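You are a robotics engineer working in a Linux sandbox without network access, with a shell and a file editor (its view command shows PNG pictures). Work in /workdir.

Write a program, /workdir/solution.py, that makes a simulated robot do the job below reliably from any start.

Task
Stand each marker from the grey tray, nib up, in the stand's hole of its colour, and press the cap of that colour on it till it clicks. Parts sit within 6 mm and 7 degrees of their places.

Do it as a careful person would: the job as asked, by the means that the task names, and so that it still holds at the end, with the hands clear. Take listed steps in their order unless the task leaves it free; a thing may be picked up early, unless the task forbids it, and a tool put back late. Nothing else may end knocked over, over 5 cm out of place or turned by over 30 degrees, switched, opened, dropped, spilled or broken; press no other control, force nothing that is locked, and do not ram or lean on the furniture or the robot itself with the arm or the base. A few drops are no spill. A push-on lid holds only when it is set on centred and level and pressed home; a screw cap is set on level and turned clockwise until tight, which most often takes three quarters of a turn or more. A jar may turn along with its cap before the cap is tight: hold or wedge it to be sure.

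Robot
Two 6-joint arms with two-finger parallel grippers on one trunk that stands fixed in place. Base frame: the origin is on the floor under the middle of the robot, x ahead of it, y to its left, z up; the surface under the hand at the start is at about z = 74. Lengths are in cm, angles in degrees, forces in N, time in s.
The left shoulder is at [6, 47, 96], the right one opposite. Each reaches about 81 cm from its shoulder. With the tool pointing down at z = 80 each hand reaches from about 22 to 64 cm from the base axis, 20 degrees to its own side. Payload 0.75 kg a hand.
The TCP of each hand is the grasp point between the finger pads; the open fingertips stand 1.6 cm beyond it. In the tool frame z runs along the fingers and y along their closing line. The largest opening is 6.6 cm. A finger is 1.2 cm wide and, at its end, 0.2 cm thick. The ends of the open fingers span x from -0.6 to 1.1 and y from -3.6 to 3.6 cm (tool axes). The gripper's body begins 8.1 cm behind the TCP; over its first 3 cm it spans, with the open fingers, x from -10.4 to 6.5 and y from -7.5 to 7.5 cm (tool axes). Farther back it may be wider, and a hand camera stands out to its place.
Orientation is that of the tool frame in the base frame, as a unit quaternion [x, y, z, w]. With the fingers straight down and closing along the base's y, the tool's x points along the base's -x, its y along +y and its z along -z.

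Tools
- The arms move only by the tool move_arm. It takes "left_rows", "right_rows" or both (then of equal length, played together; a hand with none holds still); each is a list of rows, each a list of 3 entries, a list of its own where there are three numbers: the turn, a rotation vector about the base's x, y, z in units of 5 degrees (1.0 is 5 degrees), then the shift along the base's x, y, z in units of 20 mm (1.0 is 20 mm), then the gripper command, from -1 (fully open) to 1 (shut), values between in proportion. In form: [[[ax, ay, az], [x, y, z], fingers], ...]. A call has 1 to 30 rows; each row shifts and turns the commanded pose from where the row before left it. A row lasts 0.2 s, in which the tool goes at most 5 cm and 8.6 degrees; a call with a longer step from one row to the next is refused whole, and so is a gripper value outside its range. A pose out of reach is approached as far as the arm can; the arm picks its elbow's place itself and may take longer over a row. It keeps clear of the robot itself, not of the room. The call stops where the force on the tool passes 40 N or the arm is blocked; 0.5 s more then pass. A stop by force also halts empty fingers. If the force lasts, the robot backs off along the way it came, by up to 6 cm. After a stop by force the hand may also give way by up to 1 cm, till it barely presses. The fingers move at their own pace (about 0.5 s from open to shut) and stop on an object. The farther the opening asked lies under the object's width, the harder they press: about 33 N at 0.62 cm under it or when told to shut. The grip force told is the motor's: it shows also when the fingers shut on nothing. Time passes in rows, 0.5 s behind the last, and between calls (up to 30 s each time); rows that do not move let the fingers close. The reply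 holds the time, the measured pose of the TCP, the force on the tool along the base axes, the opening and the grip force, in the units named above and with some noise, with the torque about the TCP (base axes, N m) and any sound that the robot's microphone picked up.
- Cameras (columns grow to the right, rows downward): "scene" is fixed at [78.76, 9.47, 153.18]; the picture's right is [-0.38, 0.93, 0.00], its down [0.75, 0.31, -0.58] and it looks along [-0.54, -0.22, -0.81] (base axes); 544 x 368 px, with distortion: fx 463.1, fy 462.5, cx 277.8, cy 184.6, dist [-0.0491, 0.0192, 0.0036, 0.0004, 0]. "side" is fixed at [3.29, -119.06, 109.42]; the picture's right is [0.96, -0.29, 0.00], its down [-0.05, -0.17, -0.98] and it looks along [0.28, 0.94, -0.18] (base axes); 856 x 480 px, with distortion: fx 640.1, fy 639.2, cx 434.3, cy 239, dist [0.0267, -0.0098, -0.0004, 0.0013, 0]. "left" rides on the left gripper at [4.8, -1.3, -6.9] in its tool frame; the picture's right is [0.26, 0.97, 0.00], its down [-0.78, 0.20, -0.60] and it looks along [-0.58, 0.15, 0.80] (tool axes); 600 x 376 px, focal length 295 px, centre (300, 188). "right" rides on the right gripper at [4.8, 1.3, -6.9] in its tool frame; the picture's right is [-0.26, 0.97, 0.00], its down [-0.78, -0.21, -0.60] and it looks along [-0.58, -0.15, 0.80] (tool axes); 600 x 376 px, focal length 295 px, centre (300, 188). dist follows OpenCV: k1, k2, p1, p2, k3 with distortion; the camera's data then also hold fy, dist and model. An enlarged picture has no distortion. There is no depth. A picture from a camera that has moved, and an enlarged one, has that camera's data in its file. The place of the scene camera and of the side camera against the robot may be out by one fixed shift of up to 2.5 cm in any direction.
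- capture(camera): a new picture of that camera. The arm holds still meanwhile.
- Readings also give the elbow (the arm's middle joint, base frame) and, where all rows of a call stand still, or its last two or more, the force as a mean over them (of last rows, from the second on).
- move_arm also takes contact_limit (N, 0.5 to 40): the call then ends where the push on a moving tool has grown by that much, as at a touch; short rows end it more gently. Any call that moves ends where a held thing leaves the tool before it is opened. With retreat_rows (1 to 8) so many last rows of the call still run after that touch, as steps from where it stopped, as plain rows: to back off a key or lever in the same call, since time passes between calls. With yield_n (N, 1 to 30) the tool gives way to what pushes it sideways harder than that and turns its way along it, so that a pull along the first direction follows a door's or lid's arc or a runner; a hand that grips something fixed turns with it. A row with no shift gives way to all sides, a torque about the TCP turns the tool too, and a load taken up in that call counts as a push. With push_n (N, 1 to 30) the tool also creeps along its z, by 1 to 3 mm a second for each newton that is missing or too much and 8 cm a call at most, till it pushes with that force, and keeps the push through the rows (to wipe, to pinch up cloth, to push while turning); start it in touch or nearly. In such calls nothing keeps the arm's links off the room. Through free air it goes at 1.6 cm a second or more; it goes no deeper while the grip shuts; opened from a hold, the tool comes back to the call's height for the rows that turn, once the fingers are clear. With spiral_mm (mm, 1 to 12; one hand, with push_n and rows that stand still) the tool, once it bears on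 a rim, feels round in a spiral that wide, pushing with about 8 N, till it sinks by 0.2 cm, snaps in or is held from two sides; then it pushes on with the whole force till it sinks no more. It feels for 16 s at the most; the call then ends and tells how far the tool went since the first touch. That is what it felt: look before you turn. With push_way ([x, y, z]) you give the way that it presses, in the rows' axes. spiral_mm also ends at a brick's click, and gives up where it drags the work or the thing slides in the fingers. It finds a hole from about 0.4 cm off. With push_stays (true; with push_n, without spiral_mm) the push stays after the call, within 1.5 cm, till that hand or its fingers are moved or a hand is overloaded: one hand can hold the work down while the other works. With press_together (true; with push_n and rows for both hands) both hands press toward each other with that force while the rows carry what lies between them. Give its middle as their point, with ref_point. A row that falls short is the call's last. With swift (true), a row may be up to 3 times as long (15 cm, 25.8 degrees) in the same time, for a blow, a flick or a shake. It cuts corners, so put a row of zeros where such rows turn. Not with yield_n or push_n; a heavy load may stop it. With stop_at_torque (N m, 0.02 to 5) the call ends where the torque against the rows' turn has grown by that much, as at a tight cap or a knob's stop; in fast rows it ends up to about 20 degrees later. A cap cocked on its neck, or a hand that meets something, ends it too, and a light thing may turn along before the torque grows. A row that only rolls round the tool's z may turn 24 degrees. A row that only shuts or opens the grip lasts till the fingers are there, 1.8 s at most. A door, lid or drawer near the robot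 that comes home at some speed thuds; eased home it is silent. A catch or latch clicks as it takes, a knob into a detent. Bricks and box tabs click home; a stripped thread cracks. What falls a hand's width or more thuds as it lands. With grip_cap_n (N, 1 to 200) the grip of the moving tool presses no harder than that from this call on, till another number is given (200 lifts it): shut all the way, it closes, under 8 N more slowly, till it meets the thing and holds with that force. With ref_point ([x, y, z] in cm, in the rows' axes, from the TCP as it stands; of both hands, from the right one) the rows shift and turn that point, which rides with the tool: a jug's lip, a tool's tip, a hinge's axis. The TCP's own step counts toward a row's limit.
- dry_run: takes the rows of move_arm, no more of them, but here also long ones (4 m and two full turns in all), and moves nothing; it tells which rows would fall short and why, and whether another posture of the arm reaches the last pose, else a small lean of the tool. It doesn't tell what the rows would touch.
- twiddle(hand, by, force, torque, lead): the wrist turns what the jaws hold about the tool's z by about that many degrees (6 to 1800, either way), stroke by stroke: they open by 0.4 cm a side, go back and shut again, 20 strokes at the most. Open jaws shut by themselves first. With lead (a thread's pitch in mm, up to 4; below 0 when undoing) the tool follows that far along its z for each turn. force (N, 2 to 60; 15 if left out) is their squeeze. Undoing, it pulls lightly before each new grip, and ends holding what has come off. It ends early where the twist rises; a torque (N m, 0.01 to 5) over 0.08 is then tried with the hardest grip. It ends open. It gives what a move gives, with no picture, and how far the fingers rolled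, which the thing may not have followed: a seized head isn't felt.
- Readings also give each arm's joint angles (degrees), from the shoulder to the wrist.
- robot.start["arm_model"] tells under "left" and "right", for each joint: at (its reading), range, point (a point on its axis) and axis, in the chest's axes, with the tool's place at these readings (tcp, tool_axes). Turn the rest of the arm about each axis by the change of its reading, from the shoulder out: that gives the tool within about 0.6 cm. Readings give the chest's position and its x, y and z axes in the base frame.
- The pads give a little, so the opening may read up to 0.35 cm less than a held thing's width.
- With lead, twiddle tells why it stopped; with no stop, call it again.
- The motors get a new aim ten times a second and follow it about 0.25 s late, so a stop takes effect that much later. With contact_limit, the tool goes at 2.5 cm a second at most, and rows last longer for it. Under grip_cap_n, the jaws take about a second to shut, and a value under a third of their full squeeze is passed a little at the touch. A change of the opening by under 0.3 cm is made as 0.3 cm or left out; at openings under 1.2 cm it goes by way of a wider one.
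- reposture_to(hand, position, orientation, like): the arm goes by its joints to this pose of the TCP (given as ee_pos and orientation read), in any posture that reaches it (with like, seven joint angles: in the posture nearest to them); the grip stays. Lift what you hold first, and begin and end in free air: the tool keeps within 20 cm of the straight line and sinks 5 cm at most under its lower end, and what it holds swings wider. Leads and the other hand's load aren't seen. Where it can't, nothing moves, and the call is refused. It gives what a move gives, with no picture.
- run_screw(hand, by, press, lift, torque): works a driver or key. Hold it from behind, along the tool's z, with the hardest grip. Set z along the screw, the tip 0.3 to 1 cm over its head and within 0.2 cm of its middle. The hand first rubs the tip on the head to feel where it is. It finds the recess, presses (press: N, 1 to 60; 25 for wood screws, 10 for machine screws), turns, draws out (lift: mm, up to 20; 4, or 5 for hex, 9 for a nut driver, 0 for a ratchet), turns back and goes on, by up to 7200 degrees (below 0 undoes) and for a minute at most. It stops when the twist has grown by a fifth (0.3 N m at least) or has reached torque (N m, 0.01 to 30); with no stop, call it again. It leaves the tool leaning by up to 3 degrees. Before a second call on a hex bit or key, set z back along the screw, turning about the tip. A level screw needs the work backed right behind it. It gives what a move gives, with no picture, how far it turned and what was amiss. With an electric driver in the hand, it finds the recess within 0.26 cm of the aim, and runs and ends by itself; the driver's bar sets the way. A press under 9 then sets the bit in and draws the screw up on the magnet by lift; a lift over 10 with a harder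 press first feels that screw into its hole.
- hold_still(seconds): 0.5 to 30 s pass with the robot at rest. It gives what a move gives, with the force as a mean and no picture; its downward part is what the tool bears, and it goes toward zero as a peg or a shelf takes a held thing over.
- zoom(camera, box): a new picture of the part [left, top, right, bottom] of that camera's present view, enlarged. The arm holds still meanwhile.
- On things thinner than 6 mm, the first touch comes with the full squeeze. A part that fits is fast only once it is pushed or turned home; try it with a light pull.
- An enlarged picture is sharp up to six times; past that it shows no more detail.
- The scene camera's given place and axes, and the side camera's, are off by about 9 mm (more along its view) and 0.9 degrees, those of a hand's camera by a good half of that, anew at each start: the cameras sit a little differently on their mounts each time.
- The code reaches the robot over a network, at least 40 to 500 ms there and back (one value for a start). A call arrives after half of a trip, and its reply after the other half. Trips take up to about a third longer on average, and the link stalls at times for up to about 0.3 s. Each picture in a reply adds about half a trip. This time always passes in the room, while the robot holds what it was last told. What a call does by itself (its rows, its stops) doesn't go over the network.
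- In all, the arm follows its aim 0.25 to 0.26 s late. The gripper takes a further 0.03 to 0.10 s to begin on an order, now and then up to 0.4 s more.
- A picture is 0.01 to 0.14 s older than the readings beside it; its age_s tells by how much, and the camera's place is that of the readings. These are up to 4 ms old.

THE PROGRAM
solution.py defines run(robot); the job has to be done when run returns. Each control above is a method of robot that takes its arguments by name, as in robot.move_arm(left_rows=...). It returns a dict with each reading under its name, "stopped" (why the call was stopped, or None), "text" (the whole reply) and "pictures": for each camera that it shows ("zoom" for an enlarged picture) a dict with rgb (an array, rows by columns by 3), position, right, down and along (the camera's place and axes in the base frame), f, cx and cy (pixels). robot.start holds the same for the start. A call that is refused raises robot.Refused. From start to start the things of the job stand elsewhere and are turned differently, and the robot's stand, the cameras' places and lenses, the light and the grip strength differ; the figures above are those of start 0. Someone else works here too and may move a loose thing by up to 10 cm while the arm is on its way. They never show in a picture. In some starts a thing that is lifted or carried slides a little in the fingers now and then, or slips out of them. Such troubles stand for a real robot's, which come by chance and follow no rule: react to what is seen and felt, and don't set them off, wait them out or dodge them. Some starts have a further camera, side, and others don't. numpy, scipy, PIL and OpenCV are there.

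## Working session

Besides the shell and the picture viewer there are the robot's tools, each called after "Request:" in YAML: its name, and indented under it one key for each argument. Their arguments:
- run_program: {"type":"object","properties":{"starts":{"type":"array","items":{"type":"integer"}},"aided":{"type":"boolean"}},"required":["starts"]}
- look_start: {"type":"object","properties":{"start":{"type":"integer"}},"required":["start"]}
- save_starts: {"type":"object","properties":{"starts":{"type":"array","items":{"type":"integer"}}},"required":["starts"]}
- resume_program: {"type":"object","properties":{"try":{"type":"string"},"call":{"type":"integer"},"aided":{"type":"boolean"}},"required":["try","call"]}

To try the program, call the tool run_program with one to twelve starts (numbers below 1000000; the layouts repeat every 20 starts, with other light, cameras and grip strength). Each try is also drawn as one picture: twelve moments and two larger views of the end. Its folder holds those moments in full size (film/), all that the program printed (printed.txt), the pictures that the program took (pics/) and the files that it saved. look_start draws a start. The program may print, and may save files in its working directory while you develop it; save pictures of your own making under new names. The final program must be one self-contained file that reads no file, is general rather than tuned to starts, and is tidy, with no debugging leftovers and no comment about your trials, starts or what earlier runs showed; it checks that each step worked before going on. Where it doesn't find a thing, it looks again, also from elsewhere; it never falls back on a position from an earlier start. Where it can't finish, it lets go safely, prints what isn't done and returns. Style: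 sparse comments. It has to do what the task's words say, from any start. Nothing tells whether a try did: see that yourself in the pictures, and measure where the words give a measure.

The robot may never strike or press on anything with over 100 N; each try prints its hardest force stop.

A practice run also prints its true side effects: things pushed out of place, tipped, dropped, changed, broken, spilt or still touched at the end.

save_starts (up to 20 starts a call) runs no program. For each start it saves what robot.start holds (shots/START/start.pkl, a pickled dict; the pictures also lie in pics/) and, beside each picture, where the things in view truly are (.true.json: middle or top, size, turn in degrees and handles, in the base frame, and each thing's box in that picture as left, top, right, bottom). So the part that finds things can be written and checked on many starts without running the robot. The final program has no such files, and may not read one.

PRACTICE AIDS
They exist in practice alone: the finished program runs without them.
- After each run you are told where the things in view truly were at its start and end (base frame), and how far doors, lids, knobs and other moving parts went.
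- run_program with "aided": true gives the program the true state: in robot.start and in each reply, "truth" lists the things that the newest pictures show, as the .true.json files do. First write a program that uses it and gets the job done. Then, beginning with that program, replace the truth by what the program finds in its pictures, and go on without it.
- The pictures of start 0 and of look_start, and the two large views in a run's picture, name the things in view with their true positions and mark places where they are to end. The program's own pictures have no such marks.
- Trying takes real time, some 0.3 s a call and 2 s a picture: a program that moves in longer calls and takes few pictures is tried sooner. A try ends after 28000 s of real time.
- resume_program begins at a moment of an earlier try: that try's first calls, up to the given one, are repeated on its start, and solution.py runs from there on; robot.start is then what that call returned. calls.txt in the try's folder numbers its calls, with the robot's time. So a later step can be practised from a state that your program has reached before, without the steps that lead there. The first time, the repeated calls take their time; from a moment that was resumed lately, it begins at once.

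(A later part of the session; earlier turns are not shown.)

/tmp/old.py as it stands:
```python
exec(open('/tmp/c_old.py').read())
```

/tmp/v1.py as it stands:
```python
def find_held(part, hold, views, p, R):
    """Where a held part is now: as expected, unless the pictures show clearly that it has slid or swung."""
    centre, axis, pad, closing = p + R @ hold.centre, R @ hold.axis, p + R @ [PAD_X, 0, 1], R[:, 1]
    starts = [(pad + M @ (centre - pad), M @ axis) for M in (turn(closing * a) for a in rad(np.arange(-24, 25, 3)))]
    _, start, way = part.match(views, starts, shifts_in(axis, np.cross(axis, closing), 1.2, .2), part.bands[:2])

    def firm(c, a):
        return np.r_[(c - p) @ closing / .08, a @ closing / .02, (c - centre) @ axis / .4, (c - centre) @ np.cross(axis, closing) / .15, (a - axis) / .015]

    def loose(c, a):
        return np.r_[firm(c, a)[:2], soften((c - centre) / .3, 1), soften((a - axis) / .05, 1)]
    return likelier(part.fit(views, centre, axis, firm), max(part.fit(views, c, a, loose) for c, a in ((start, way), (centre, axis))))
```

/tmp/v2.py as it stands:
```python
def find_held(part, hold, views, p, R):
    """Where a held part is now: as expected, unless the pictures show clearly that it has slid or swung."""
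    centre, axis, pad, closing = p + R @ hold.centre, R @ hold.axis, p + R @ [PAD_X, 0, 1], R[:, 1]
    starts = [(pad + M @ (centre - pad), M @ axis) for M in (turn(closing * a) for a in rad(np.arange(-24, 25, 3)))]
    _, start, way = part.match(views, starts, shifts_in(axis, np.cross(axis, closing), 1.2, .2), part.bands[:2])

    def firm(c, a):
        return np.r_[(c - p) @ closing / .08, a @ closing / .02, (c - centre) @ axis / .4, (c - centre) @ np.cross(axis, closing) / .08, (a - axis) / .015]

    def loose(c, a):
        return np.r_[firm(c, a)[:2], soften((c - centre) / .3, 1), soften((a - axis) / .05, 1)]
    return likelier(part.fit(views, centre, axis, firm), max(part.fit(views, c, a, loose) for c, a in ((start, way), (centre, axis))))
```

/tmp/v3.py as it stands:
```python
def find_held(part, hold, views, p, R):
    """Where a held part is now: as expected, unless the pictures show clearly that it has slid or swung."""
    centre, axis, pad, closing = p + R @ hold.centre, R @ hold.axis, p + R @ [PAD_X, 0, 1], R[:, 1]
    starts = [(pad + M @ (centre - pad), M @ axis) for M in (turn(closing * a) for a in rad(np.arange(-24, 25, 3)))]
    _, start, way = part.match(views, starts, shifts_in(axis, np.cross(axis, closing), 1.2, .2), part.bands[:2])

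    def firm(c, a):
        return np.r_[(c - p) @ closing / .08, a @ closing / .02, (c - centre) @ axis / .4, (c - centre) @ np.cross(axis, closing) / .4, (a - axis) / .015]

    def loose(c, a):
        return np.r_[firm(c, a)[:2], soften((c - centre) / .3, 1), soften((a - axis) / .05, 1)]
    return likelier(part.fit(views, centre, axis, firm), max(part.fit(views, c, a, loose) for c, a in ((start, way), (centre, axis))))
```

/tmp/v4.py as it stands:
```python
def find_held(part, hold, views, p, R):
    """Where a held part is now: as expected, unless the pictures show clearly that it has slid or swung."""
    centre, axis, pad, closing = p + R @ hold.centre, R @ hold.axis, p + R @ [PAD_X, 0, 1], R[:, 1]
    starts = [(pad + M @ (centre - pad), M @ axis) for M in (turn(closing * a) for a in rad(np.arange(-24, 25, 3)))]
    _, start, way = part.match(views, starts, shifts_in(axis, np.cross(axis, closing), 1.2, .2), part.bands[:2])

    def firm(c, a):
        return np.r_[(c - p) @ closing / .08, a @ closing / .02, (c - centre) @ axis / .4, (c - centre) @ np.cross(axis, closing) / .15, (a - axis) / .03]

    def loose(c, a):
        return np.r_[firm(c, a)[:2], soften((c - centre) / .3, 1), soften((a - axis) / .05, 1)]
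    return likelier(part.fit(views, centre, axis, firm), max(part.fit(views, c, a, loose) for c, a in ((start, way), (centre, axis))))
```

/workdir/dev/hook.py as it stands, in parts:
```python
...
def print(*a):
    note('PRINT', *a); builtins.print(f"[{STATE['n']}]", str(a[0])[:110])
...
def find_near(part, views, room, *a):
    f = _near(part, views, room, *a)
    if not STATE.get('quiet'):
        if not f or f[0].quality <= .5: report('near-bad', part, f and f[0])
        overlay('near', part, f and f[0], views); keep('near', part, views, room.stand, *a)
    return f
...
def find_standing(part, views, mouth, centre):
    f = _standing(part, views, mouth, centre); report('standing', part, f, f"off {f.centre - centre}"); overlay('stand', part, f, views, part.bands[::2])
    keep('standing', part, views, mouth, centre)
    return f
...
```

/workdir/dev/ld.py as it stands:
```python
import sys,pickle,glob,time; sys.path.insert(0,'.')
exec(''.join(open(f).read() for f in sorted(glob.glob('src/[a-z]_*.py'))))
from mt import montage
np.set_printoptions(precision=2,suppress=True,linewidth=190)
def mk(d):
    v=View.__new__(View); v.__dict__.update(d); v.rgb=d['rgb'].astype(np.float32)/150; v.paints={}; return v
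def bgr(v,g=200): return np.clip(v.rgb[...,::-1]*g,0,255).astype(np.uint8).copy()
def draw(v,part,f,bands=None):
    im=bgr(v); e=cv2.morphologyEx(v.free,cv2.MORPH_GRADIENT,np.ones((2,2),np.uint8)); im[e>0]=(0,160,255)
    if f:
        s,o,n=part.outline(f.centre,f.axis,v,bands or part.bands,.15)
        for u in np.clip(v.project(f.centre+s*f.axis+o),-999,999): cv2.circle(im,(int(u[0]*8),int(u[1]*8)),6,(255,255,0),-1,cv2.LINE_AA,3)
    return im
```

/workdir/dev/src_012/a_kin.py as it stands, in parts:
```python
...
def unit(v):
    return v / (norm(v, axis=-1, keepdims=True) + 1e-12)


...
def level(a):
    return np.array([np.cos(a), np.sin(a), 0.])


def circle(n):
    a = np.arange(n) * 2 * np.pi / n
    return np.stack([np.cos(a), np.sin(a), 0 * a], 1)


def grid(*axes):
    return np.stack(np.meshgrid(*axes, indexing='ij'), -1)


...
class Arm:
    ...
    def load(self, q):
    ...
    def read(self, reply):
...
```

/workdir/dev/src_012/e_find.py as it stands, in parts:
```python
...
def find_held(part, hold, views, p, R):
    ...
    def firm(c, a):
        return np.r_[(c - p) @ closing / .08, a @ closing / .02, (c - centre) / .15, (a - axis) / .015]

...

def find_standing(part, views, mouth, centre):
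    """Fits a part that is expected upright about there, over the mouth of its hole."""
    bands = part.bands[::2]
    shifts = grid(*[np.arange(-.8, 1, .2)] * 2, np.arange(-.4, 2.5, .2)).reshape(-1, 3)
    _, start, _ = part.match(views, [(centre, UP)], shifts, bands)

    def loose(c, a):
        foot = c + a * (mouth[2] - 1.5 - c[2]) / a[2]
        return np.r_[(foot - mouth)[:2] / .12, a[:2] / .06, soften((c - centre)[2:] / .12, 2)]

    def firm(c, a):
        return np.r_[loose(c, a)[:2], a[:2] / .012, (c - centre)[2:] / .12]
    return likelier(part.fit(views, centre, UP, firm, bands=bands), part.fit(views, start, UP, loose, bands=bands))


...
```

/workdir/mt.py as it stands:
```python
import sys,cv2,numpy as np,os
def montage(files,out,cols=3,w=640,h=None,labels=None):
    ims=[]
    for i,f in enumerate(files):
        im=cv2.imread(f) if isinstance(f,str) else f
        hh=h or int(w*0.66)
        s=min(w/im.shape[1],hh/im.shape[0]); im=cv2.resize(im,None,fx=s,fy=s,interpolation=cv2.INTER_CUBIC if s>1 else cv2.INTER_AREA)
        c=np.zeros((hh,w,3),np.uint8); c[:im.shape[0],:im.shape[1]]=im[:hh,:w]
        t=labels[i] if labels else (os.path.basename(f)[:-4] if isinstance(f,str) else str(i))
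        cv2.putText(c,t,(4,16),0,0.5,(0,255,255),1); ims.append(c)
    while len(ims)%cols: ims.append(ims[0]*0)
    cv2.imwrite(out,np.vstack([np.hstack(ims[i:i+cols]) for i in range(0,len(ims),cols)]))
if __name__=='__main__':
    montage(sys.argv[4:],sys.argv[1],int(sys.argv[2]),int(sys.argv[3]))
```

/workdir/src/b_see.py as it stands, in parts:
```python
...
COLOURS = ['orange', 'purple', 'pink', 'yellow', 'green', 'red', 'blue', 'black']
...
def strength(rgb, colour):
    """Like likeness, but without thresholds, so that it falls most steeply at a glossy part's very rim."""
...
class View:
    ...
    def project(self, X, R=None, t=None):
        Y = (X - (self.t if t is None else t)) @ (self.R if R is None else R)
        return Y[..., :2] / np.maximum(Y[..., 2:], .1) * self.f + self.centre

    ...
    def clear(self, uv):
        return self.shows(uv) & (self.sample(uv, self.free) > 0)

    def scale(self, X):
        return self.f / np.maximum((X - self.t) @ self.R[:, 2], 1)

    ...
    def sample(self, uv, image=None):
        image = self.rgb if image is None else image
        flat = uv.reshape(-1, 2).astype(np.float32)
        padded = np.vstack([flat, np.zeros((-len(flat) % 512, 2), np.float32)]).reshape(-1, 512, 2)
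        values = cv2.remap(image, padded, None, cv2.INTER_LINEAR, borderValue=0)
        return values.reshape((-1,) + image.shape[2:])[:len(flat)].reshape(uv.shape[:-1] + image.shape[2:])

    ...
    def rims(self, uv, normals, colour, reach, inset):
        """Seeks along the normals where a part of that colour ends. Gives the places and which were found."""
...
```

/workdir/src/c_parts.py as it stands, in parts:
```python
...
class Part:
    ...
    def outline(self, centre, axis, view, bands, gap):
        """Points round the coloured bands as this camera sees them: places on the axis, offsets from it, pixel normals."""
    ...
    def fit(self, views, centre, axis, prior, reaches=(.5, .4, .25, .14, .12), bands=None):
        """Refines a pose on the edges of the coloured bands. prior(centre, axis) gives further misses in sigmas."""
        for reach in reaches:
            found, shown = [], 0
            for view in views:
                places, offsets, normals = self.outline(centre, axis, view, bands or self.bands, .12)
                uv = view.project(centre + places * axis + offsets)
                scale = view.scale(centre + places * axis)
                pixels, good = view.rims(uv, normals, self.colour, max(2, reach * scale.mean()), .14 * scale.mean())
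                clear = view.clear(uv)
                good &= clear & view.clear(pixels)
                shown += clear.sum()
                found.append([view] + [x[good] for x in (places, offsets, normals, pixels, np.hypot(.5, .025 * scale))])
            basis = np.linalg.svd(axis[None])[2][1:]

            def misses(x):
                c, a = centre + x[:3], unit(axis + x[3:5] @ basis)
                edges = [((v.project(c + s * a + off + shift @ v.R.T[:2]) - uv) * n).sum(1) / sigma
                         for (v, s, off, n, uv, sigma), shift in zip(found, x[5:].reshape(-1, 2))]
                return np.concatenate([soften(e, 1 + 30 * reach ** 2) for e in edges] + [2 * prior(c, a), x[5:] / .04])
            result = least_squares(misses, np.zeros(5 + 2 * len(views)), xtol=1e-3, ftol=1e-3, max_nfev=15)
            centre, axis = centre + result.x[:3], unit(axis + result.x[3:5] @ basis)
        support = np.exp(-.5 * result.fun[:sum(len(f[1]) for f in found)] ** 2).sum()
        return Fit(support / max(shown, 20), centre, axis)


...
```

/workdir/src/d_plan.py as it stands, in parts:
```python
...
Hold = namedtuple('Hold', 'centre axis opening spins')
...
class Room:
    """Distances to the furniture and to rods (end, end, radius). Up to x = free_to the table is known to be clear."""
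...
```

View /workdir/view/hv.jpg

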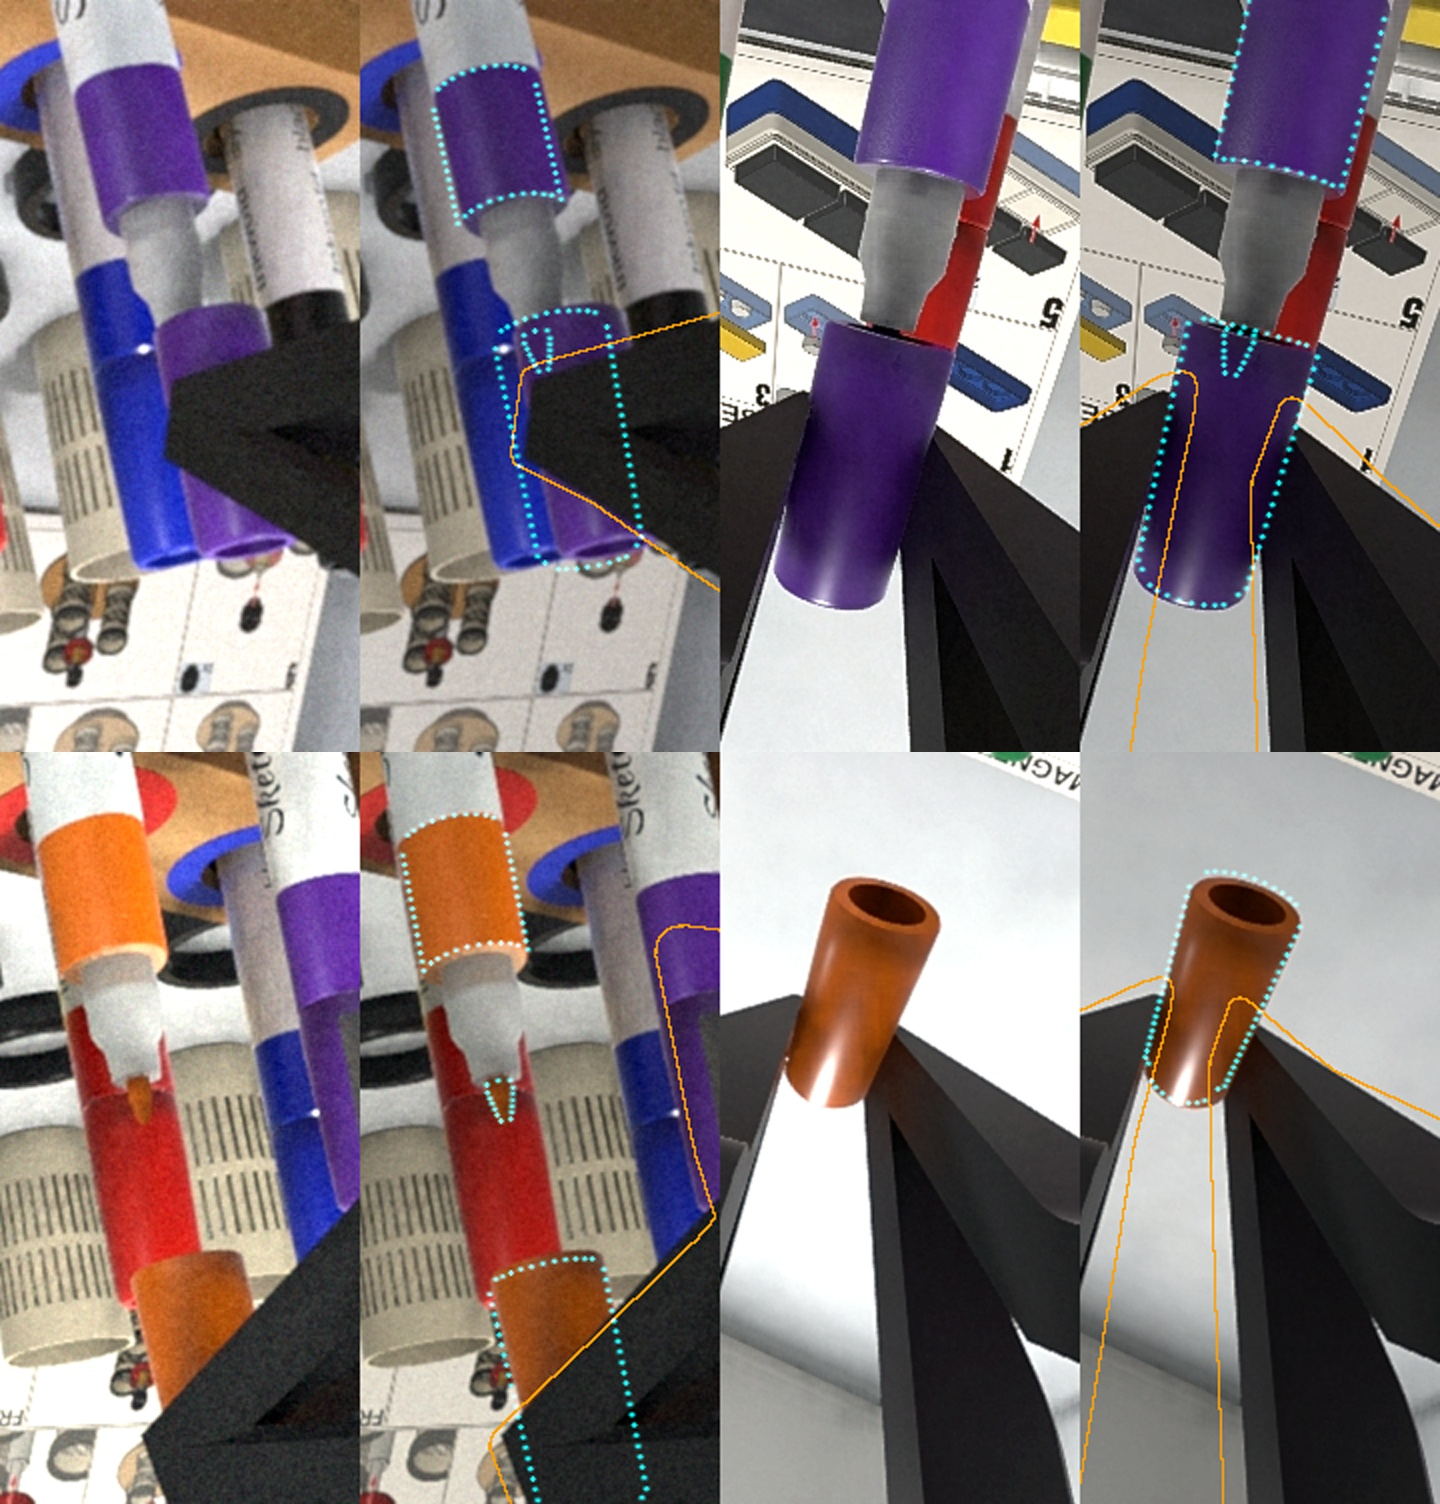

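```bash
cd /workdir && cat > /tmp/d1.py <<'EOF'
exec(open('dev/ld.py').read())
for f in ['013_start44/v0407_held_purple_cap.pkl','013_start44/v0395_held_purple_cap.pkl','013_start44/v0382_held_purple_cap.pkl','012_start12/v0385_held_purple_cap.pkl']:
    _,k,c,vs,(h,p,R),t=pickle.load(open('runs/'+f,'rb')); vs=[mk(v) for v in vs]; hold=Hold(*h); part=Part(k,c)
    _fit=Part.fit
    def fit(s,views,c0,a0,*a,**k):
        r=_fit(s,views,c0,a0,*a,**k); print('  start',c0-t['centre'],'->',r.centre-t['centre'],f'{r.quality:.2f}'); return r
    Part.fit=fit; find_held(part,hold,vs,p,R); Part.fit=_fit
    centre,axis=p+R@hold.centre,R@hold.axis; v=vs[0]
    pl,off,n=part.outline(centre,axis,v,part.bands,.12); uv=v.project(centre+pl*axis+off); sc=v.scale(centre)
    px,good=v.rims(uv,n,c,.5*sc,.14*sc); cl=v.clear(uv)
    print(f,'clear',cl.sum(),'good',(good&cl&v.clear(px)).sum(),(((px-uv)*n).sum(1)/sc)[good&cl&v.clear(px)])
    hsv=cv2.cvtColor(v.rgb,cv2.COLOR_RGB2HSV); u=v.project(centre+1.2*axis).astype(int); print(hsv[min(u[1],375),u[0]-50:u[0]+40:4].T)
EOF
python3 /tmp/d1.py
```

```text
  start [1.39 0.16 0.21] -> [1.33 0.16 0.21] 0.45
  start [0.99 0.27 0.26] -> [1.28 0.18 0.2 ] 0.51
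  start [1.39 0.16 0.21] -> [1.27 0.19 0.22] 0.49
013_start44/v0407_held_purple_cap.pkl clear 54 good 42 [-0.28 -0.26 -0.26 -0.27 -0.29 -0.28 -0.29 -0.3  -0.29 -0.29 -0.29 -0.3  -0.3  -0.3  -0.34 -0.32  0.24  0.32  0.07 -0.34 -0.2  -0.12 -0.08 -0.04 -0.    0.03  0.06  0.07  0.07  0.09  0.12
  0.13 -0.28 -0.18 -0.14 -0.13 -0.13 -0.11 -0.1  -0.08 -0.07 -0.06]
[[ 21.82 238.21 234.48 233.48 237.21 237.72 234.84 232.87 233.94 255.56 267.37 267.76 263.64 263.39 261.25 263.57 264.   263.57 262.   264.19 266.34 260.   100.  ]
 [  0.09   0.67   0.78   0.77   0.68   0.59   0.77   0.83   0.85   0.53   0.65   0.66   0.62   0.55   0.42   0.55   0.65   0.6    0.65   0.67   0.57   0.35   0.14]
 [  0.86   0.67   0.75   0.8    0.84   0.89   0.8    0.81   0.78   0.67   0.59   0.68   0.71   0.71   0.77   0.67   0.62   0.62   0.62   0.62   0.48   0.17   0.15]]
  start [1.38 0.14 0.24] -> [1.41 0.14 0.25] 0.38
  start [1.19 0.19 0.24] -> [1.3  0.17 0.29] 0.40
  start [1.38 0.14 0.24] -> [1.3  0.17 0.29] 0.39
013_start44/v0395_held_purple_cap.pkl clear 56 good 48 [-0.4  -0.39 -0.39 -0.38 -0.38 -0.37 -0.36 -0.37 -0.37 -0.37 -0.37 -0.37 -0.37 -0.36 -0.36 -0.35 -0.35 -0.36 -0.36 -0.34 -0.38 -0.39  0.29  0.3   0.3   0.31  0.08 -0.48 -0.18 -0.12  0.34
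  0.33 -0.05 -0.03 -0.02  0.01  0.02  0.05 -0.42 -0.19 -0.14 -0.08 -0.09 -0.09 -0.08 -0.06 -0.06 -0.03]
[[ 60.   204.   210.   270.   200.   225.   210.   195.   225.   247.5  266.   265.26 262.86 262.67 262.8  262.35 266.54 266.25 267.5  268.75 268.8  268.75 266.09]
 [  0.04   0.06   0.03   0.03   0.04   0.05   0.02   0.04   0.04   0.08   0.54   0.61   0.6    0.62   0.65   0.67   0.65   0.67   0.72   0.69   0.79   0.81   0.81]
 [  0.49   0.51   0.52   0.52   0.55   0.57   0.59   0.61   0.61   0.64   0.37   0.41   0.47   0.48   0.51   0.51   0.53   0.48   0.45   0.47   0.42   0.39   0.38]]
  start [1.06 0.2  0.09] -> [1.26 0.16 0.18] 0.41
  start [1.06 0.2  0.09] -> [1.27 0.16 0.19] 0.40
  start [1.06 0.2  0.09] -> [1.27 0.16 0.19] 0.40
013_start44/v0382_held_purple_cap.pkl clear 41 good 38 [-0.12 -0.13 -0.13 -0.13 -0.13 -0.13 -0.13 -0.12 -0.12 -0.12 -0.11 -0.12 -0.05  0.06  0.07  0.07  0.07  0.08 -0.09 -0.08 -0.08 -0.08 -0.07 -0.07 -0.06 -0.07 -0.06 -0.06 -0.05  0.03 -0.08
 -0.03 -0.   -0.01 -0.    0.01  0.    0.02]
[[ 20.    25.71  38.18  10.    45.    46.67  13.33 262.11 264.19 267.76 264.19 261.92 264.26 257.65 180.    48.    36.    60.   105.     0.    90.   300.   120.  ]
 [  0.05   0.06   0.07   0.04   0.05   0.06   0.06   0.43   0.65   0.66   0.62   0.48   0.43   0.35   0.07   0.25   0.2    0.16   0.17   0.     0.19   0.12   0.09]
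 [  0.74   0.76   0.99   1.     1.01   1.01   1.02   0.59   0.64   0.68   0.67   0.73   0.73   0.33   0.2    0.13   0.17   0.17   0.15   0.16   0.14   0.16   0.15]]
  start [0.28 0.14 0.2 ] -> [0.43 0.13 0.19] 0.30
  start [0.09 0.19 0.2 ] -> [0.33 0.17 0.2 ] 0.32
  start [0.28 0.14 0.2 ] -> [0.34 0.17 0.2 ] 0.33
012_start12/v0385_held_purple_cap.pkl clear 42 good 39 [-0.16 -0.14 -0.16 -0.17 -0.16 -0.16 -0.16 -0.16 -0.16 -0.15 -0.19 -0.23 -0.21  0.13 -0.06 -0.15 -0.15  0.04  0.1   0.12  0.14  0.14  0.15  0.15  0.15  0.16  0.16  0.15  0.14 -0.23 -0.22
 -0.23 -0.23 -0.23 -0.22 -0.21 -0.38 -0.19 -0.19]
[[ 40.    17.14  34.29  17.14  30.    30.    20.   270.   265.57 265.45 266.96 266.25 265.26 265.31 265.71 264.   263.39 262.86 263.44 263.82 265.71  20.    45.  ]
 [  0.08   0.1    0.09   0.05   0.05   0.04   0.04   0.11   0.63   0.65   0.67   0.62   0.48   0.6    0.61   0.49   0.49   0.57   0.59   0.61   0.33   0.06   0.25]
 [  0.51   0.46   0.5    1.03   1.05   1.03   1.04   0.99   0.65   0.67   0.69   0.69   0.79   0.71   0.69   0.75   0.8    0.73   0.73   0.75   0.71   0.63   0.11]]
```

```bash
cd /workdir && cat > /tmp/mkv.py <<'EOF'
import sys
sz,al,ac=sys.argv[2:5]
c=open('/workdir/src/c_parts.py').read()
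c=c.replace("shift @ v.R.T[:2]","v.R @ shift").replace("x[5:].reshape(-1, 2)","x[5:].reshape(-1, 3)").replace("x[5:] / .04",f"(x[5:].reshape(-1, 3) / [.04, .04, {sz}]).ravel()").replace("5 + 2 * len(views)","5 + 3 * len(views)")
src=open('/workdir/src/e_find.py').read()
i=src.index('def find_held'); j=src.index('def find_standing')
s=src[i:j].replace("(c - centre) / .15, (a - axis) / .015]", f"(c - centre) @ axis / {al}, (c - centre) @ np.cross(axis, closing) / {ac}, (a - axis) / .015]")
open(sys.argv[1],'w').write(c+'\n'+s)
EOF
python3 /tmp/mkv.py /tmp/v1.py .2 .15 .15; python3 /tmp/mkv.py /tmp/v2.py .6 .15 .15; python3 /tmp/mkv.py /tmp/v3.py .6 .4 .15;  python3 /tmp/mkv.py /tmp/v4.py .6 .4 .3
for p in "1 2" "3 4"; do for v in $p; do (PATCH=/tmp/v$v.py python3 dev/hs.py /tmp/v$v.pkl 013 012 > /tmp/o$v) & done; wait; done; for v in 1 2 3 4; do head -4 /tmp/o$v; done
```

```text
190 mean [-0.01 -0.   -0.03] sd [0.08 0.06 0.06] xy p50,90,97,max [0.09 0.15 0.18 0.25] q [0.45 0.63 0.83] tilt sd 0.711935335087605
   013_start50/v0331_held_green_cap.pkl 0.62 0.68 [-0.23 -0.09  0.1 ] -0.0
   013_start50/v0527_held_pink_cap.pkl 0.82 0.62 [-0.12 -0.21 -0.05] -1.7
   013_start47/v0620_held_orange_cap.pkl 0.59 0.73 [ 0.19  0.13 -0.04] -0.7
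190 mean [-0.04 -0.   -0.05] sd [0.08 0.07 0.07] xy p50,90,97,max [0.09 0.17 0.22 0.29] q [0.37 0.61 0.82] tilt sd 0.7227395578342004
   012_start16/v0628_held_yellow_cap.pkl 0.78 0.65 [-0.02 -0.29 -0.17] -0.7
   013_start50/v0527_held_pink_cap.pkl 0.81 0.57 [-0.16 -0.23 -0.08] -1.6
   013_start50/v0331_held_green_cap.pkl 0.55 0.67 [-0.26 -0.09  0.04] -0.1
190 mean [-0.04 -0.   -0.04] sd [0.08 0.07 0.07] xy p50,90,97,max [0.09 0.17 0.22 0.29] q [0.38 0.6  0.83] tilt sd 0.7264576740918083
   012_start16/v0628_held_yellow_cap.pkl 0.79 0.65 [-0.01 -0.29 -0.14] -0.7
   013_start50/v0527_held_pink_cap.pkl 0.80 0.57 [-0.17 -0.23 -0.05] -1.6
   013_start50/v0331_held_green_cap.pkl 0.55 0.67 [-0.26 -0.09  0.04] -0.1
190 mean [-0.05 -0.   -0.05] sd [0.07 0.07 0.07] xy p50,90,97,max [0.09 0.17 0.24 0.3 ] q [0.38 0.6  0.84] tilt sd 0.7176330333326243
   013_start50/v0527_held_pink_cap.pkl 0.78 0.57 [-0.2  -0.23 -0.01] -1.6
   012_start16/v0628_held_yellow_cap.pkl 0.79 0.65 [-0.01 -0.29 -0.15] -0.7
   013_start50/v0331_held_green_cap.pkl 0.55 0.67 [-0.26 -0.09  0.04] -0.1
```

```bash
cd /workdir && cat > dev/ns.py <<'EOF'
# near fits: signed direction margin against the direction at the following take; held markers' quality
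import sys,os,re
exec(open('dev/ld.py').read())
if os.environ.get('PATCH'): exec(open(os.environ['PATCH']).read())
out={'cap':[], 'marker':[]}; hq=[]; sq=[]
for d in sorted(sum((glob.glob(f'runs/{p}*') for p in sys.argv[1:]),[])):
    L=open(d+'/log.txt').read(); errs=[]
    for f in sorted(glob.glob(d+'/v*_near_*.pkl')):
        _,k,c,vs,(stand,*a),t=pickle.load(open(f,'rb')); n=int(os.path.basename(f)[1:5])
        m=re.search(rf'\[{n} \d+s\] near {c} {k} q (\S+) c .*? yaw (\S+) tilt (\S+)',L)
        if not m or float(m[3])<45: continue
        fits=find_near(Part(k,c),[mk(v) for v in vs],Room(stand,[]),*a)
        s=np.sign(fits[0].axis@level(rad(float(m[2]))))
        errs.append((k,fits[0].quality,s*(fits[0].quality-fits[1].quality),fits[0].centre-t['centre'],f))
    med=np.median([e[3] for e in errs],0)
    for k,q,m,e,f in errs: out[k].append((q,m,*(e-med)))
    for f in sorted(glob.glob(d+'/v*_held_*_marker.pkl')):
        _,k,c,vs,(h,p,R),t=pickle.load(open(f,'rb')); a=find_held(Part(k,c),Hold(*h),[mk(v) for v in vs],p,R); hq.append((a.quality,*(a.centre-t['centre']-med),deg(np.arccos(a.axis[2]))-t['tilt']))
    for f in sorted(glob.glob(d+'/v*_standing_*_cap.pkl')):
        _,k,c,vs,(mouth,centre),t=pickle.load(open(f,'rb')); a=find_standing(Part(k,c),[mk(v) for v in vs],mouth,centre)
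        if t['centre'][2]>85: sq.append((a.quality,(a.centre-centre)[2]))
        else: print('absent',f[5:],round(a.quality,2),a.centre-centre)
for k,A in out.items():
    A=np.array(A); print(k,len(A),'q',np.percentile(A[:,0],[0,5,50]),'margin',np.percentile(A[:,1],[0,2,10,50]),'sd',A[:,2:].std(0))
A=np.array(hq); print('held marker q',np.percentile(A[:,0],[0,5,50]),'mean',A[:,1:].mean(0),'sd',A[:,1:].std(0))
A=np.array(sq); print('standing cap q',np.percentile(A[:,0],[0,5,50]),'z',np.percentile(A[:,1],[0,50,100]))
EOF
(PATCH=/tmp/old.py python3 dev/ns.py 013 > /tmp/o0) & (python3 dev/ns.py 013 > /tmp/o1) & wait; python3 /tmp/mkv.py /tmp/v2.py .15 .15 .15; (PATCH=/tmp/v1.py python3 dev/ns.py 013 > /tmp/o2) & (PATCH=/tmp/v2.py python3 dev/hs.py /tmp/v2.pkl 013 012 > /tmp/o3) & wait; for i in 0 1 2 3; do echo == $i; cat /tmp/o$i; done
```

```text
== 0
absent 013_start42/v0552_standing_orange_cap.pkl 0.19 [-0.19  0.29 -1.41]
absent 013_start47/v0385_standing_purple_cap.pkl 0.4 [ 0.09 -0.13 -1.83]
absent 013_start50/v0171_standing_blue_cap.pkl 0.45 [ 0.04  0.04 -1.54]
absent 013_start50/v0193_standing_blue_cap.pkl 0.19 [-0.11 -0.45 -1.19]
absent 013_start50/v0199_standing_blue_cap.pkl 0.15 [0.07 0.02 0.01]
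absent 013_start51/v0303_standing_black_cap.pkl 0.04 [-0.09 -0.02 -0.12]
cap 183 q [0.6  0.71 0.87] margin [0.02 0.09 0.13 0.23] sd [0.15 0.1  0.06]
marker 113 q [0.51 0.55 0.76] margin [-0.04 -0.02  0.1   0.24] sd [0.45 0.05 0.05]
held marker q [0.45 0.56 0.68] mean [ 0.   -0.02  0.02  0.17] sd [0.11 0.08 0.05 0.48]
standing cap q [0.63 0.68 0.74] z [-0.08  0.02  0.11]
== 1
absent 013_start42/v0552_standing_orange_cap.pkl 0.19 [-0.19  0.29 -1.41]
absent 013_start47/v0385_standing_purple_cap.pkl 0.4 [ 0.09 -0.13 -1.83]
absent 013_start50/v0171_standing_blue_cap.pkl 0.45 [ 0.04  0.04 -1.54]
absent 013_start50/v0193_standing_blue_cap.pkl 0.19 [-0.11 -0.45 -1.19]
absent 013_start50/v0199_standing_blue_cap.pkl 0.15 [0.07 0.02 0.01]
absent 013_start51/v0303_standing_black_cap.pkl 0.04 [-0.09 -0.02 -0.12]
cap 183 q [0.65 0.78 0.91] margin [0.07 0.11 0.17 0.25] sd [0.15 0.1  0.05]
marker 113 q [0.51 0.55 0.77] margin [-0.04 -0.02  0.1   0.25] sd [0.45 0.05 0.05]
held marker q [0.45 0.56 0.68] mean [ 0.01 -0.02  0.05  0.17] sd [0.11 0.08 0.05 0.48]
standing cap q [0.59 0.68 0.74] z [-0.08  0.02  0.1 ]
== 2
absent 013_start42/v0552_standing_orange_cap.pkl 0.22 [ 0.18  0.04 -1.24]
absent 013_start47/v0385_standing_purple_cap.pkl 0.07 [ 0.04  0.45 -0.02]
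absent 013_start50/v0171_standing_blue_cap.pkl 0.17 [0.03 0.03 0.  ]
absent 013_start50/v0193_standing_blue_cap.pkl 0.14 [-0.14 -0.47 -0.95]
absent 013_start50/v0199_standing_blue_cap.pkl 0.15 [0.06 0.02 0.01]
absent 013_start51/v0303_standing_black_cap.pkl 0.07 [ 0.03 -0.1  -0.04]
cap 183 q [0.37 0.75 0.92] margin [-0.12  0.05  0.13  0.25] sd [0.14 0.09 0.03]
marker 113 q [0.5  0.53 0.76] margin [-0.09  0.04  0.12  0.24] sd [0.27 0.05 0.02]
held marker q [0.48 0.58 0.7 ] mean [-0.03 -0.02 -0.01  0.11] sd [0.1  0.08 0.05 0.49]
standing cap q [0.68 0.71 0.77] z [-0.09  0.01  0.11]
== 3
190 mean [ 0.   -0.01 -0.02] sd [0.08 0.07 0.06] xy p50,90,97,max [0.08 0.15 0.19 0.28] q [0.44 0.64 0.82] tilt sd 0.7128247440969306
   013_start50/v0272_held_blue_cap.pkl 0.55 0.67 [ 0.27  0.08 -0.1 ] -2.3
   013_start47/v0620_held_orange_cap.pkl 0.60 0.73 [ 0.21  0.13 -0.03] -0.7
   013_start50/v0527_held_pink_cap.pkl 0.80 0.70 [-0.1  -0.2  -0.05] -1.7
   013_start44/v0692_held_yellow_cap.pkl 0.79 0.61 [-0.14 -0.15 -0.12] -1.2
   013_start50/v0655_held_yellow_cap.pkl 0.60 0.64 [ 0.13  0.15 -0.13] -4.4
   013_start50/v0331_held_green_cap.pkl 0.78 0.68 [-0.17 -0.09  0.19] -1.0
```

```bash
cd /workdir && grep -h "near [a-z]* marker" runs/01[23]*/log.txt | awk '{print $NF, $(NF-2), $4, $7}' | sort -n | head -12; echo; grep "near [a-z]* marker" runs/01[23]*/log.txt | awk '$NF<0.06' | cut -c1-190; grep -h "survey [a-z]* marker" runs/013*/log.txt | awk '{print $NF, $4}' | sort -n | awk '{a[NR]=$0} END{for(i=1;i<=8;i++)print a[i]; print a[int(NR/2)]}'
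```

```text
0.01 0.32 yellow 0.51
0.02 0.01 yellow 0.54
0.03 0.04 yellow 0.53
0.03 0.31 yellow 0.51
0.04 0.07 orange 0.52
0.07 0.08 orange 0.58
0.07 0.09 orange 0.65
0.07 0.13 yellow 0.66
0.07 0.16 orange 0.59
0.08 0.32 purple 0.61
0.09 0.11 orange 0.60
0.09 0.13 yellow 0.62

runs/013_start42/log.txt:[609 1354s] near yellow marker q 0.54 c [47.53  7.06 75.14] yaw 0 tilt 91.6 | err [ 0.53 -0.24  0.04] tyaw -90.0 ttilt 90 cert 0.01 m 0.02
runs/013_start42/log.txt:[613 1364s] near yellow marker q 0.51 c [47.57  7.06 75.13] yaw 0 tilt 91.9 | err [ 0.57 -0.24  0.03] tyaw -90.0 ttilt 90 cert 0.31 m 0.03
runs/013_start44/log.txt:[559 1177s] near orange marker q 0.52 c [ 48.13 -24.35  75.28] yaw 0 tilt 89.7 | err [0.93 0.15 0.18] tyaw -90.0 ttilt 90 cert 0.07 m 0.04
runs/013_start46/log.txt:[583 1487s] near yellow marker q 0.53 c [46.88  7.4  75.23] yaw 0 tilt 89.9 | err [-0.32 -0.1   0.13] tyaw -90.0 ttilt 90 cert 0.04 m 0.03
runs/013_start46/log.txt:[587 1499s] near yellow marker q 0.51 c [46.9   7.41 75.22] yaw 0 tilt 90.1 | err [-0.3  -0.09  0.12] tyaw -90.0 ttilt 90 cert 0.32 m 0.01
0.00 purple
0.01 purple
0.02 purple
0.02 purple
0.03 orange
0.03 purple
0.03 purple
0.04 orange
0.15 purple
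```

```bash
cd /workdir && python3 - <<'EOF'
exec(open('dev/ld.py').read())
rows=[]
for f in ['013_start42/v0609_near_yellow_marker.pkl','013_start46/v0583_near_yellow_marker.pkl','013_start44/v0559_near_orange_marker.pkl']:
    _,k,c,vs,(stand,*a),t=pickle.load(open('runs/'+f,'rb')); v=mk(vs[0]); p=Part(k,c)
    fits=find_near(p,[v],Room(stand,[]),*a); print([(round(x.quality,2),x.centre,x.axis) for x in fits])
    rows.append(np.hstack([bgr(v),draw(v,p,fits[0]),draw(v,p,fits[1])]))
cv2.imwrite('view/hv.jpg',np.vstack(rows))
EOF
```

```text
[(np.float64(0.54), array([45.18,  7.04, 75.2 ]), array([-1., -0., -0.])), (np.float64(0.53), array([47.52,  7.06, 75.14]), array([ 1.  ,  0.  , -0.03]))]
[(np.float64(0.52), array([46.88,  7.4 , 75.23]), array([1., 0., 0.])), (np.float64(0.5), array([44.6 ,  7.38, 75.29]), array([-1.  , -0.  , -0.01]))]
[(np.float64(0.51), array([ 45.73, -24.39,  75.26]), array([-1.  , -0.01, -0.01])), (np.float64(0.48), array([ 48.13, -24.35,  75.28]), array([1.  , 0.01, 0.01]))]
```

View /workdir/view/hv.jpg

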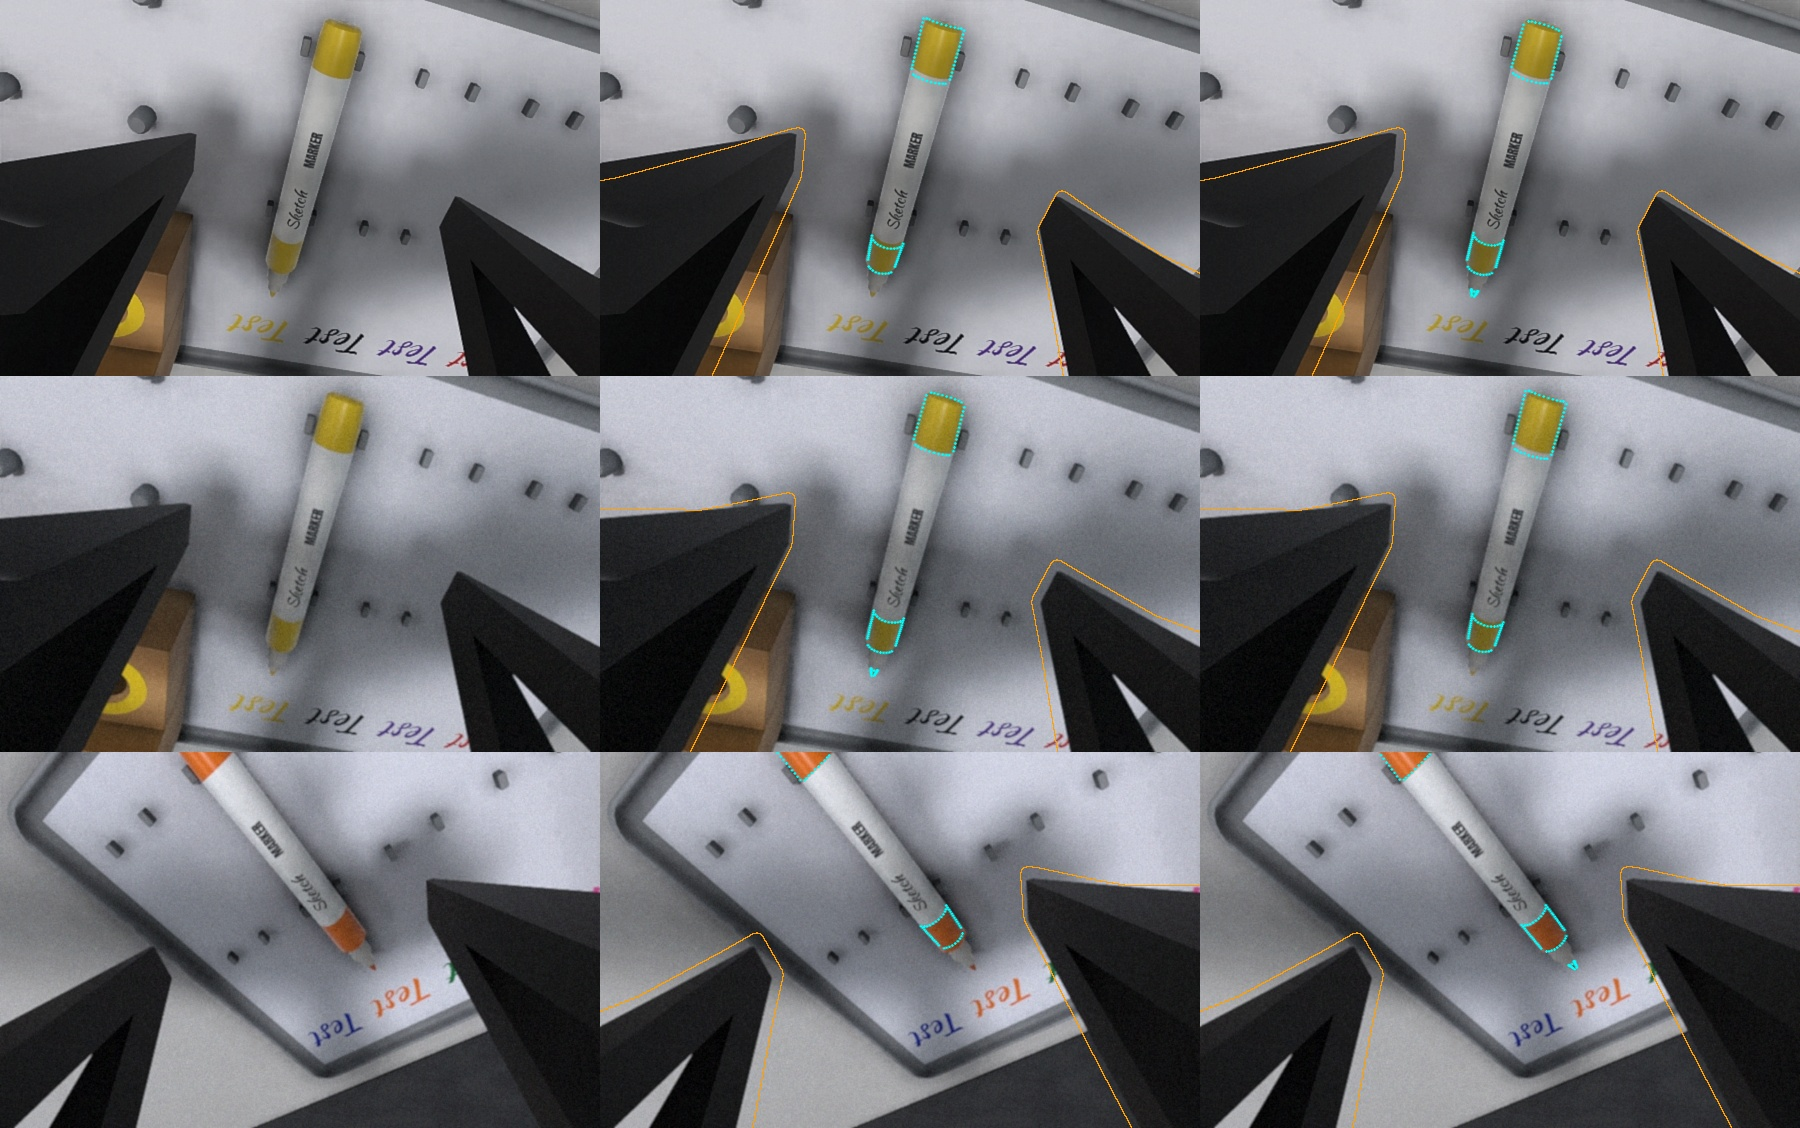

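```bash
cd /workdir && python3 - <<'EOF'
exec(open('dev/ld.py').read())
rows=[]
for f in ['013_start42/v0609_near_yellow_marker.pkl']:
    _,k,c,vs,(stand,*a),t=pickle.load(open('runs/'+f,'rb')); v=mk(vs[0]); p=Part(k,c)
    fits=find_near(p,[v],Room(stand,[]),*a); fit=[x for x in fits if x.axis[0]>0][0]
    print(v.t,v.R[:,2],v.f,stand,t, fit)
    s,o,n=p.outline(fit.centre,fit.axis,v,p.bands,.12); uv=v.project(fit.centre+s*fit.axis+o); sc=v.scale(fit.centre+s*fit.axis)
    px,good=v.rims(uv,n,c,.3*sc.mean(),.14*sc.mean())
    for x0,y0 in ((290,0),(235,215)):
        K=7; im=cv2.resize(bgr(v,280)[y0:y0+100,x0:x0+100],None,fx=K,fy=K,interpolation=cv2.INTER_CUBIC)
        for u in uv: cv2.circle(im,tuple(np.int32((u-[x0,y0]+.5)*K).tolist()),2,(255,255,0),-1)
        for u in px[good]: cv2.circle(im,tuple(np.int32((u-[x0,y0]+.5)*K).tolist()),2,(0,0,255),-1)
        rows.append(im)
cv2.imwrite('view/hv.jpg',np.hstack(rows))
EOF
```

```text
[38.77  5.47 90.89] [ 0.56  0.15 -0.81] 423.0 [55.05 -7.07 74.48 -0.  ] {'name': 'yellow sketch marker', 'centre': [47.0, 7.3, 75.1], 'size': [1.5, 1.4, 13.0], 'yaw': -90.0, 'tilt': 90, 'foot_top_z': [74.4, 75.8]} Fit(quality=np.float64(0.5263619594224479), centre=array([47.52,  7.06, 75.14]), axis=array([ 1.  ,  0.  , -0.03]))
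```

View /workdir/view/hv.jpg

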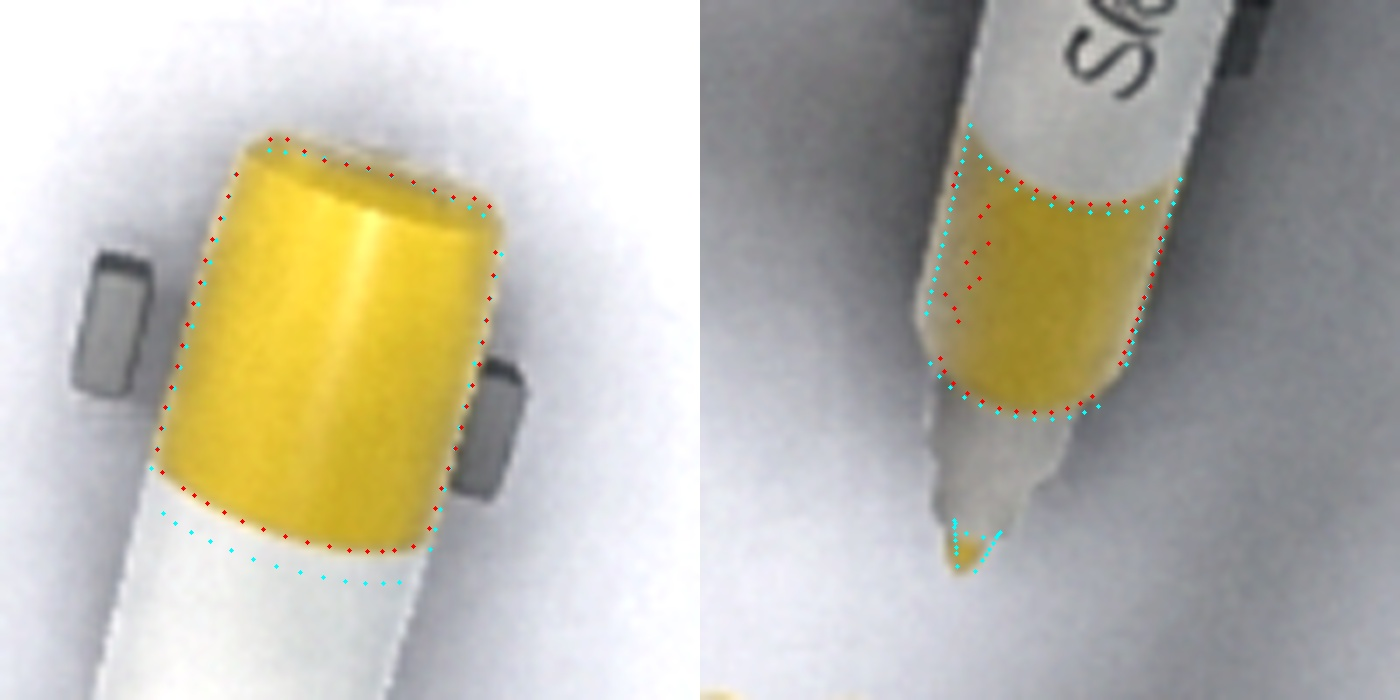

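```bash
cd /workdir && cat > dev/nib.py <<'EOF'
import sys,os,re
exec(open('dev/ld.py').read())
def nib(part,fit,views):
    out=[]
    for v in views:
        side=unit(np.cross(fit.axis,v.t-fit.centre))
        X=fit.centre+grid(part.length/2-np.array([.1,.25,.4,.55]),np.arange(-6,7)*.09)@np.array([fit.axis,side])
        uv=v.project(X)
        if v.clear(uv).all():
            s=strength(v.sample(uv),part.colour); out.append(np.sort(s[:,4:9].max(1)-np.maximum(s[:,0],s[:,-1]))[-2:].mean())
    return np.mean(out) if out else 0
rows=[]
for d in sorted(sum((glob.glob(f'runs/{p}*') for p in sys.argv[1:]),[])):
    L=open(d+'/log.txt').read()
    for f in sorted(glob.glob(d+'/v*_near_*marker.pkl')):
        _,k,c,vs,(stand,*a),t=pickle.load(open(f,'rb')); n=int(os.path.basename(f)[1:5])
        m=re.search(rf'\[{n} \d+s\] near {c} {k} q (\S+) c .*? yaw (\S+) tilt (\S+)',L)
        if not m: continue
        p=Part(k,c); vs=[mk(v) for v in vs]; fits=find_near(p,vs,Room(stand,[]),*a)
        fits=sorted(fits,key=lambda x:-x.axis@level(rad(float(m[2]))))
        rows.append((COLOURS.index(c),fits[0].quality-fits[1].quality,nib(p,fits[0],vs),nib(p,fits[1],vs),fits[0].quality))
A=np.array(rows)
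for i,c in enumerate(COLOURS):
    B=A[A[:,0]==i]; print(c.ljust(7),len(B),'q',np.percentile(B[:,4],[0,50]),'margin',np.percentile(B[:,1],[0,10,50]),'nib',np.percentile(B[:,2],[0,10,50]),'wrong',np.percentile(B[:,3],[0,50,100]),'sum',np.percentile(B[:,1]+.5*(B[:,2]-B[:,3]),[0,10]))
EOF
python3 dev/nib.py 011 012 013
```

```text
orange  34 q [0.48 0.69] margin [-0.04  0.08  0.16] nib [0.   0.47 0.69] wrong [0. 0. 0.] sum [0.16 0.29]
purple  34 q [0.57 0.78] margin [0.07 0.16 0.2 ] nib [0.   0.   0.52] wrong [0. 0. 0.] sum [0.25 0.3 ]
pink    27 q [0.72 0.83] margin [0.15 0.21 0.24] nib [0.41 0.44 0.52] wrong [0. 0. 0.] sum [0.38 0.43]
yellow  34 q [0.48 0.76] margin [-0.03  0.03  0.17] nib [0.32 0.39 0.58] wrong [0. 0. 0.] sum [0.13 0.2 ]
green   29 q [0.54 0.8 ] margin [0.26 0.38 0.61] nib [0.3  0.35 0.57] wrong [0. 0. 0.] sum [0.42 0.56]
red     27 q [0.6  0.86] margin [0.46 0.83 0.86] nib [0.   0.69 0.71] wrong [0. 0. 0.] sum [0.46 1.18]
blue    29 q [0.56 0.88] margin [0.19 0.38 0.85] nib [0.17 0.55 0.63] wrong [0.   0.   0.02] sum [0.31 0.67]
black   27 q [0.69 0.8 ] margin [0.23 0.28 0.49] nib [0.41 0.46 0.65] wrong [0. 0. 0.] sum [0.44 0.53]
```

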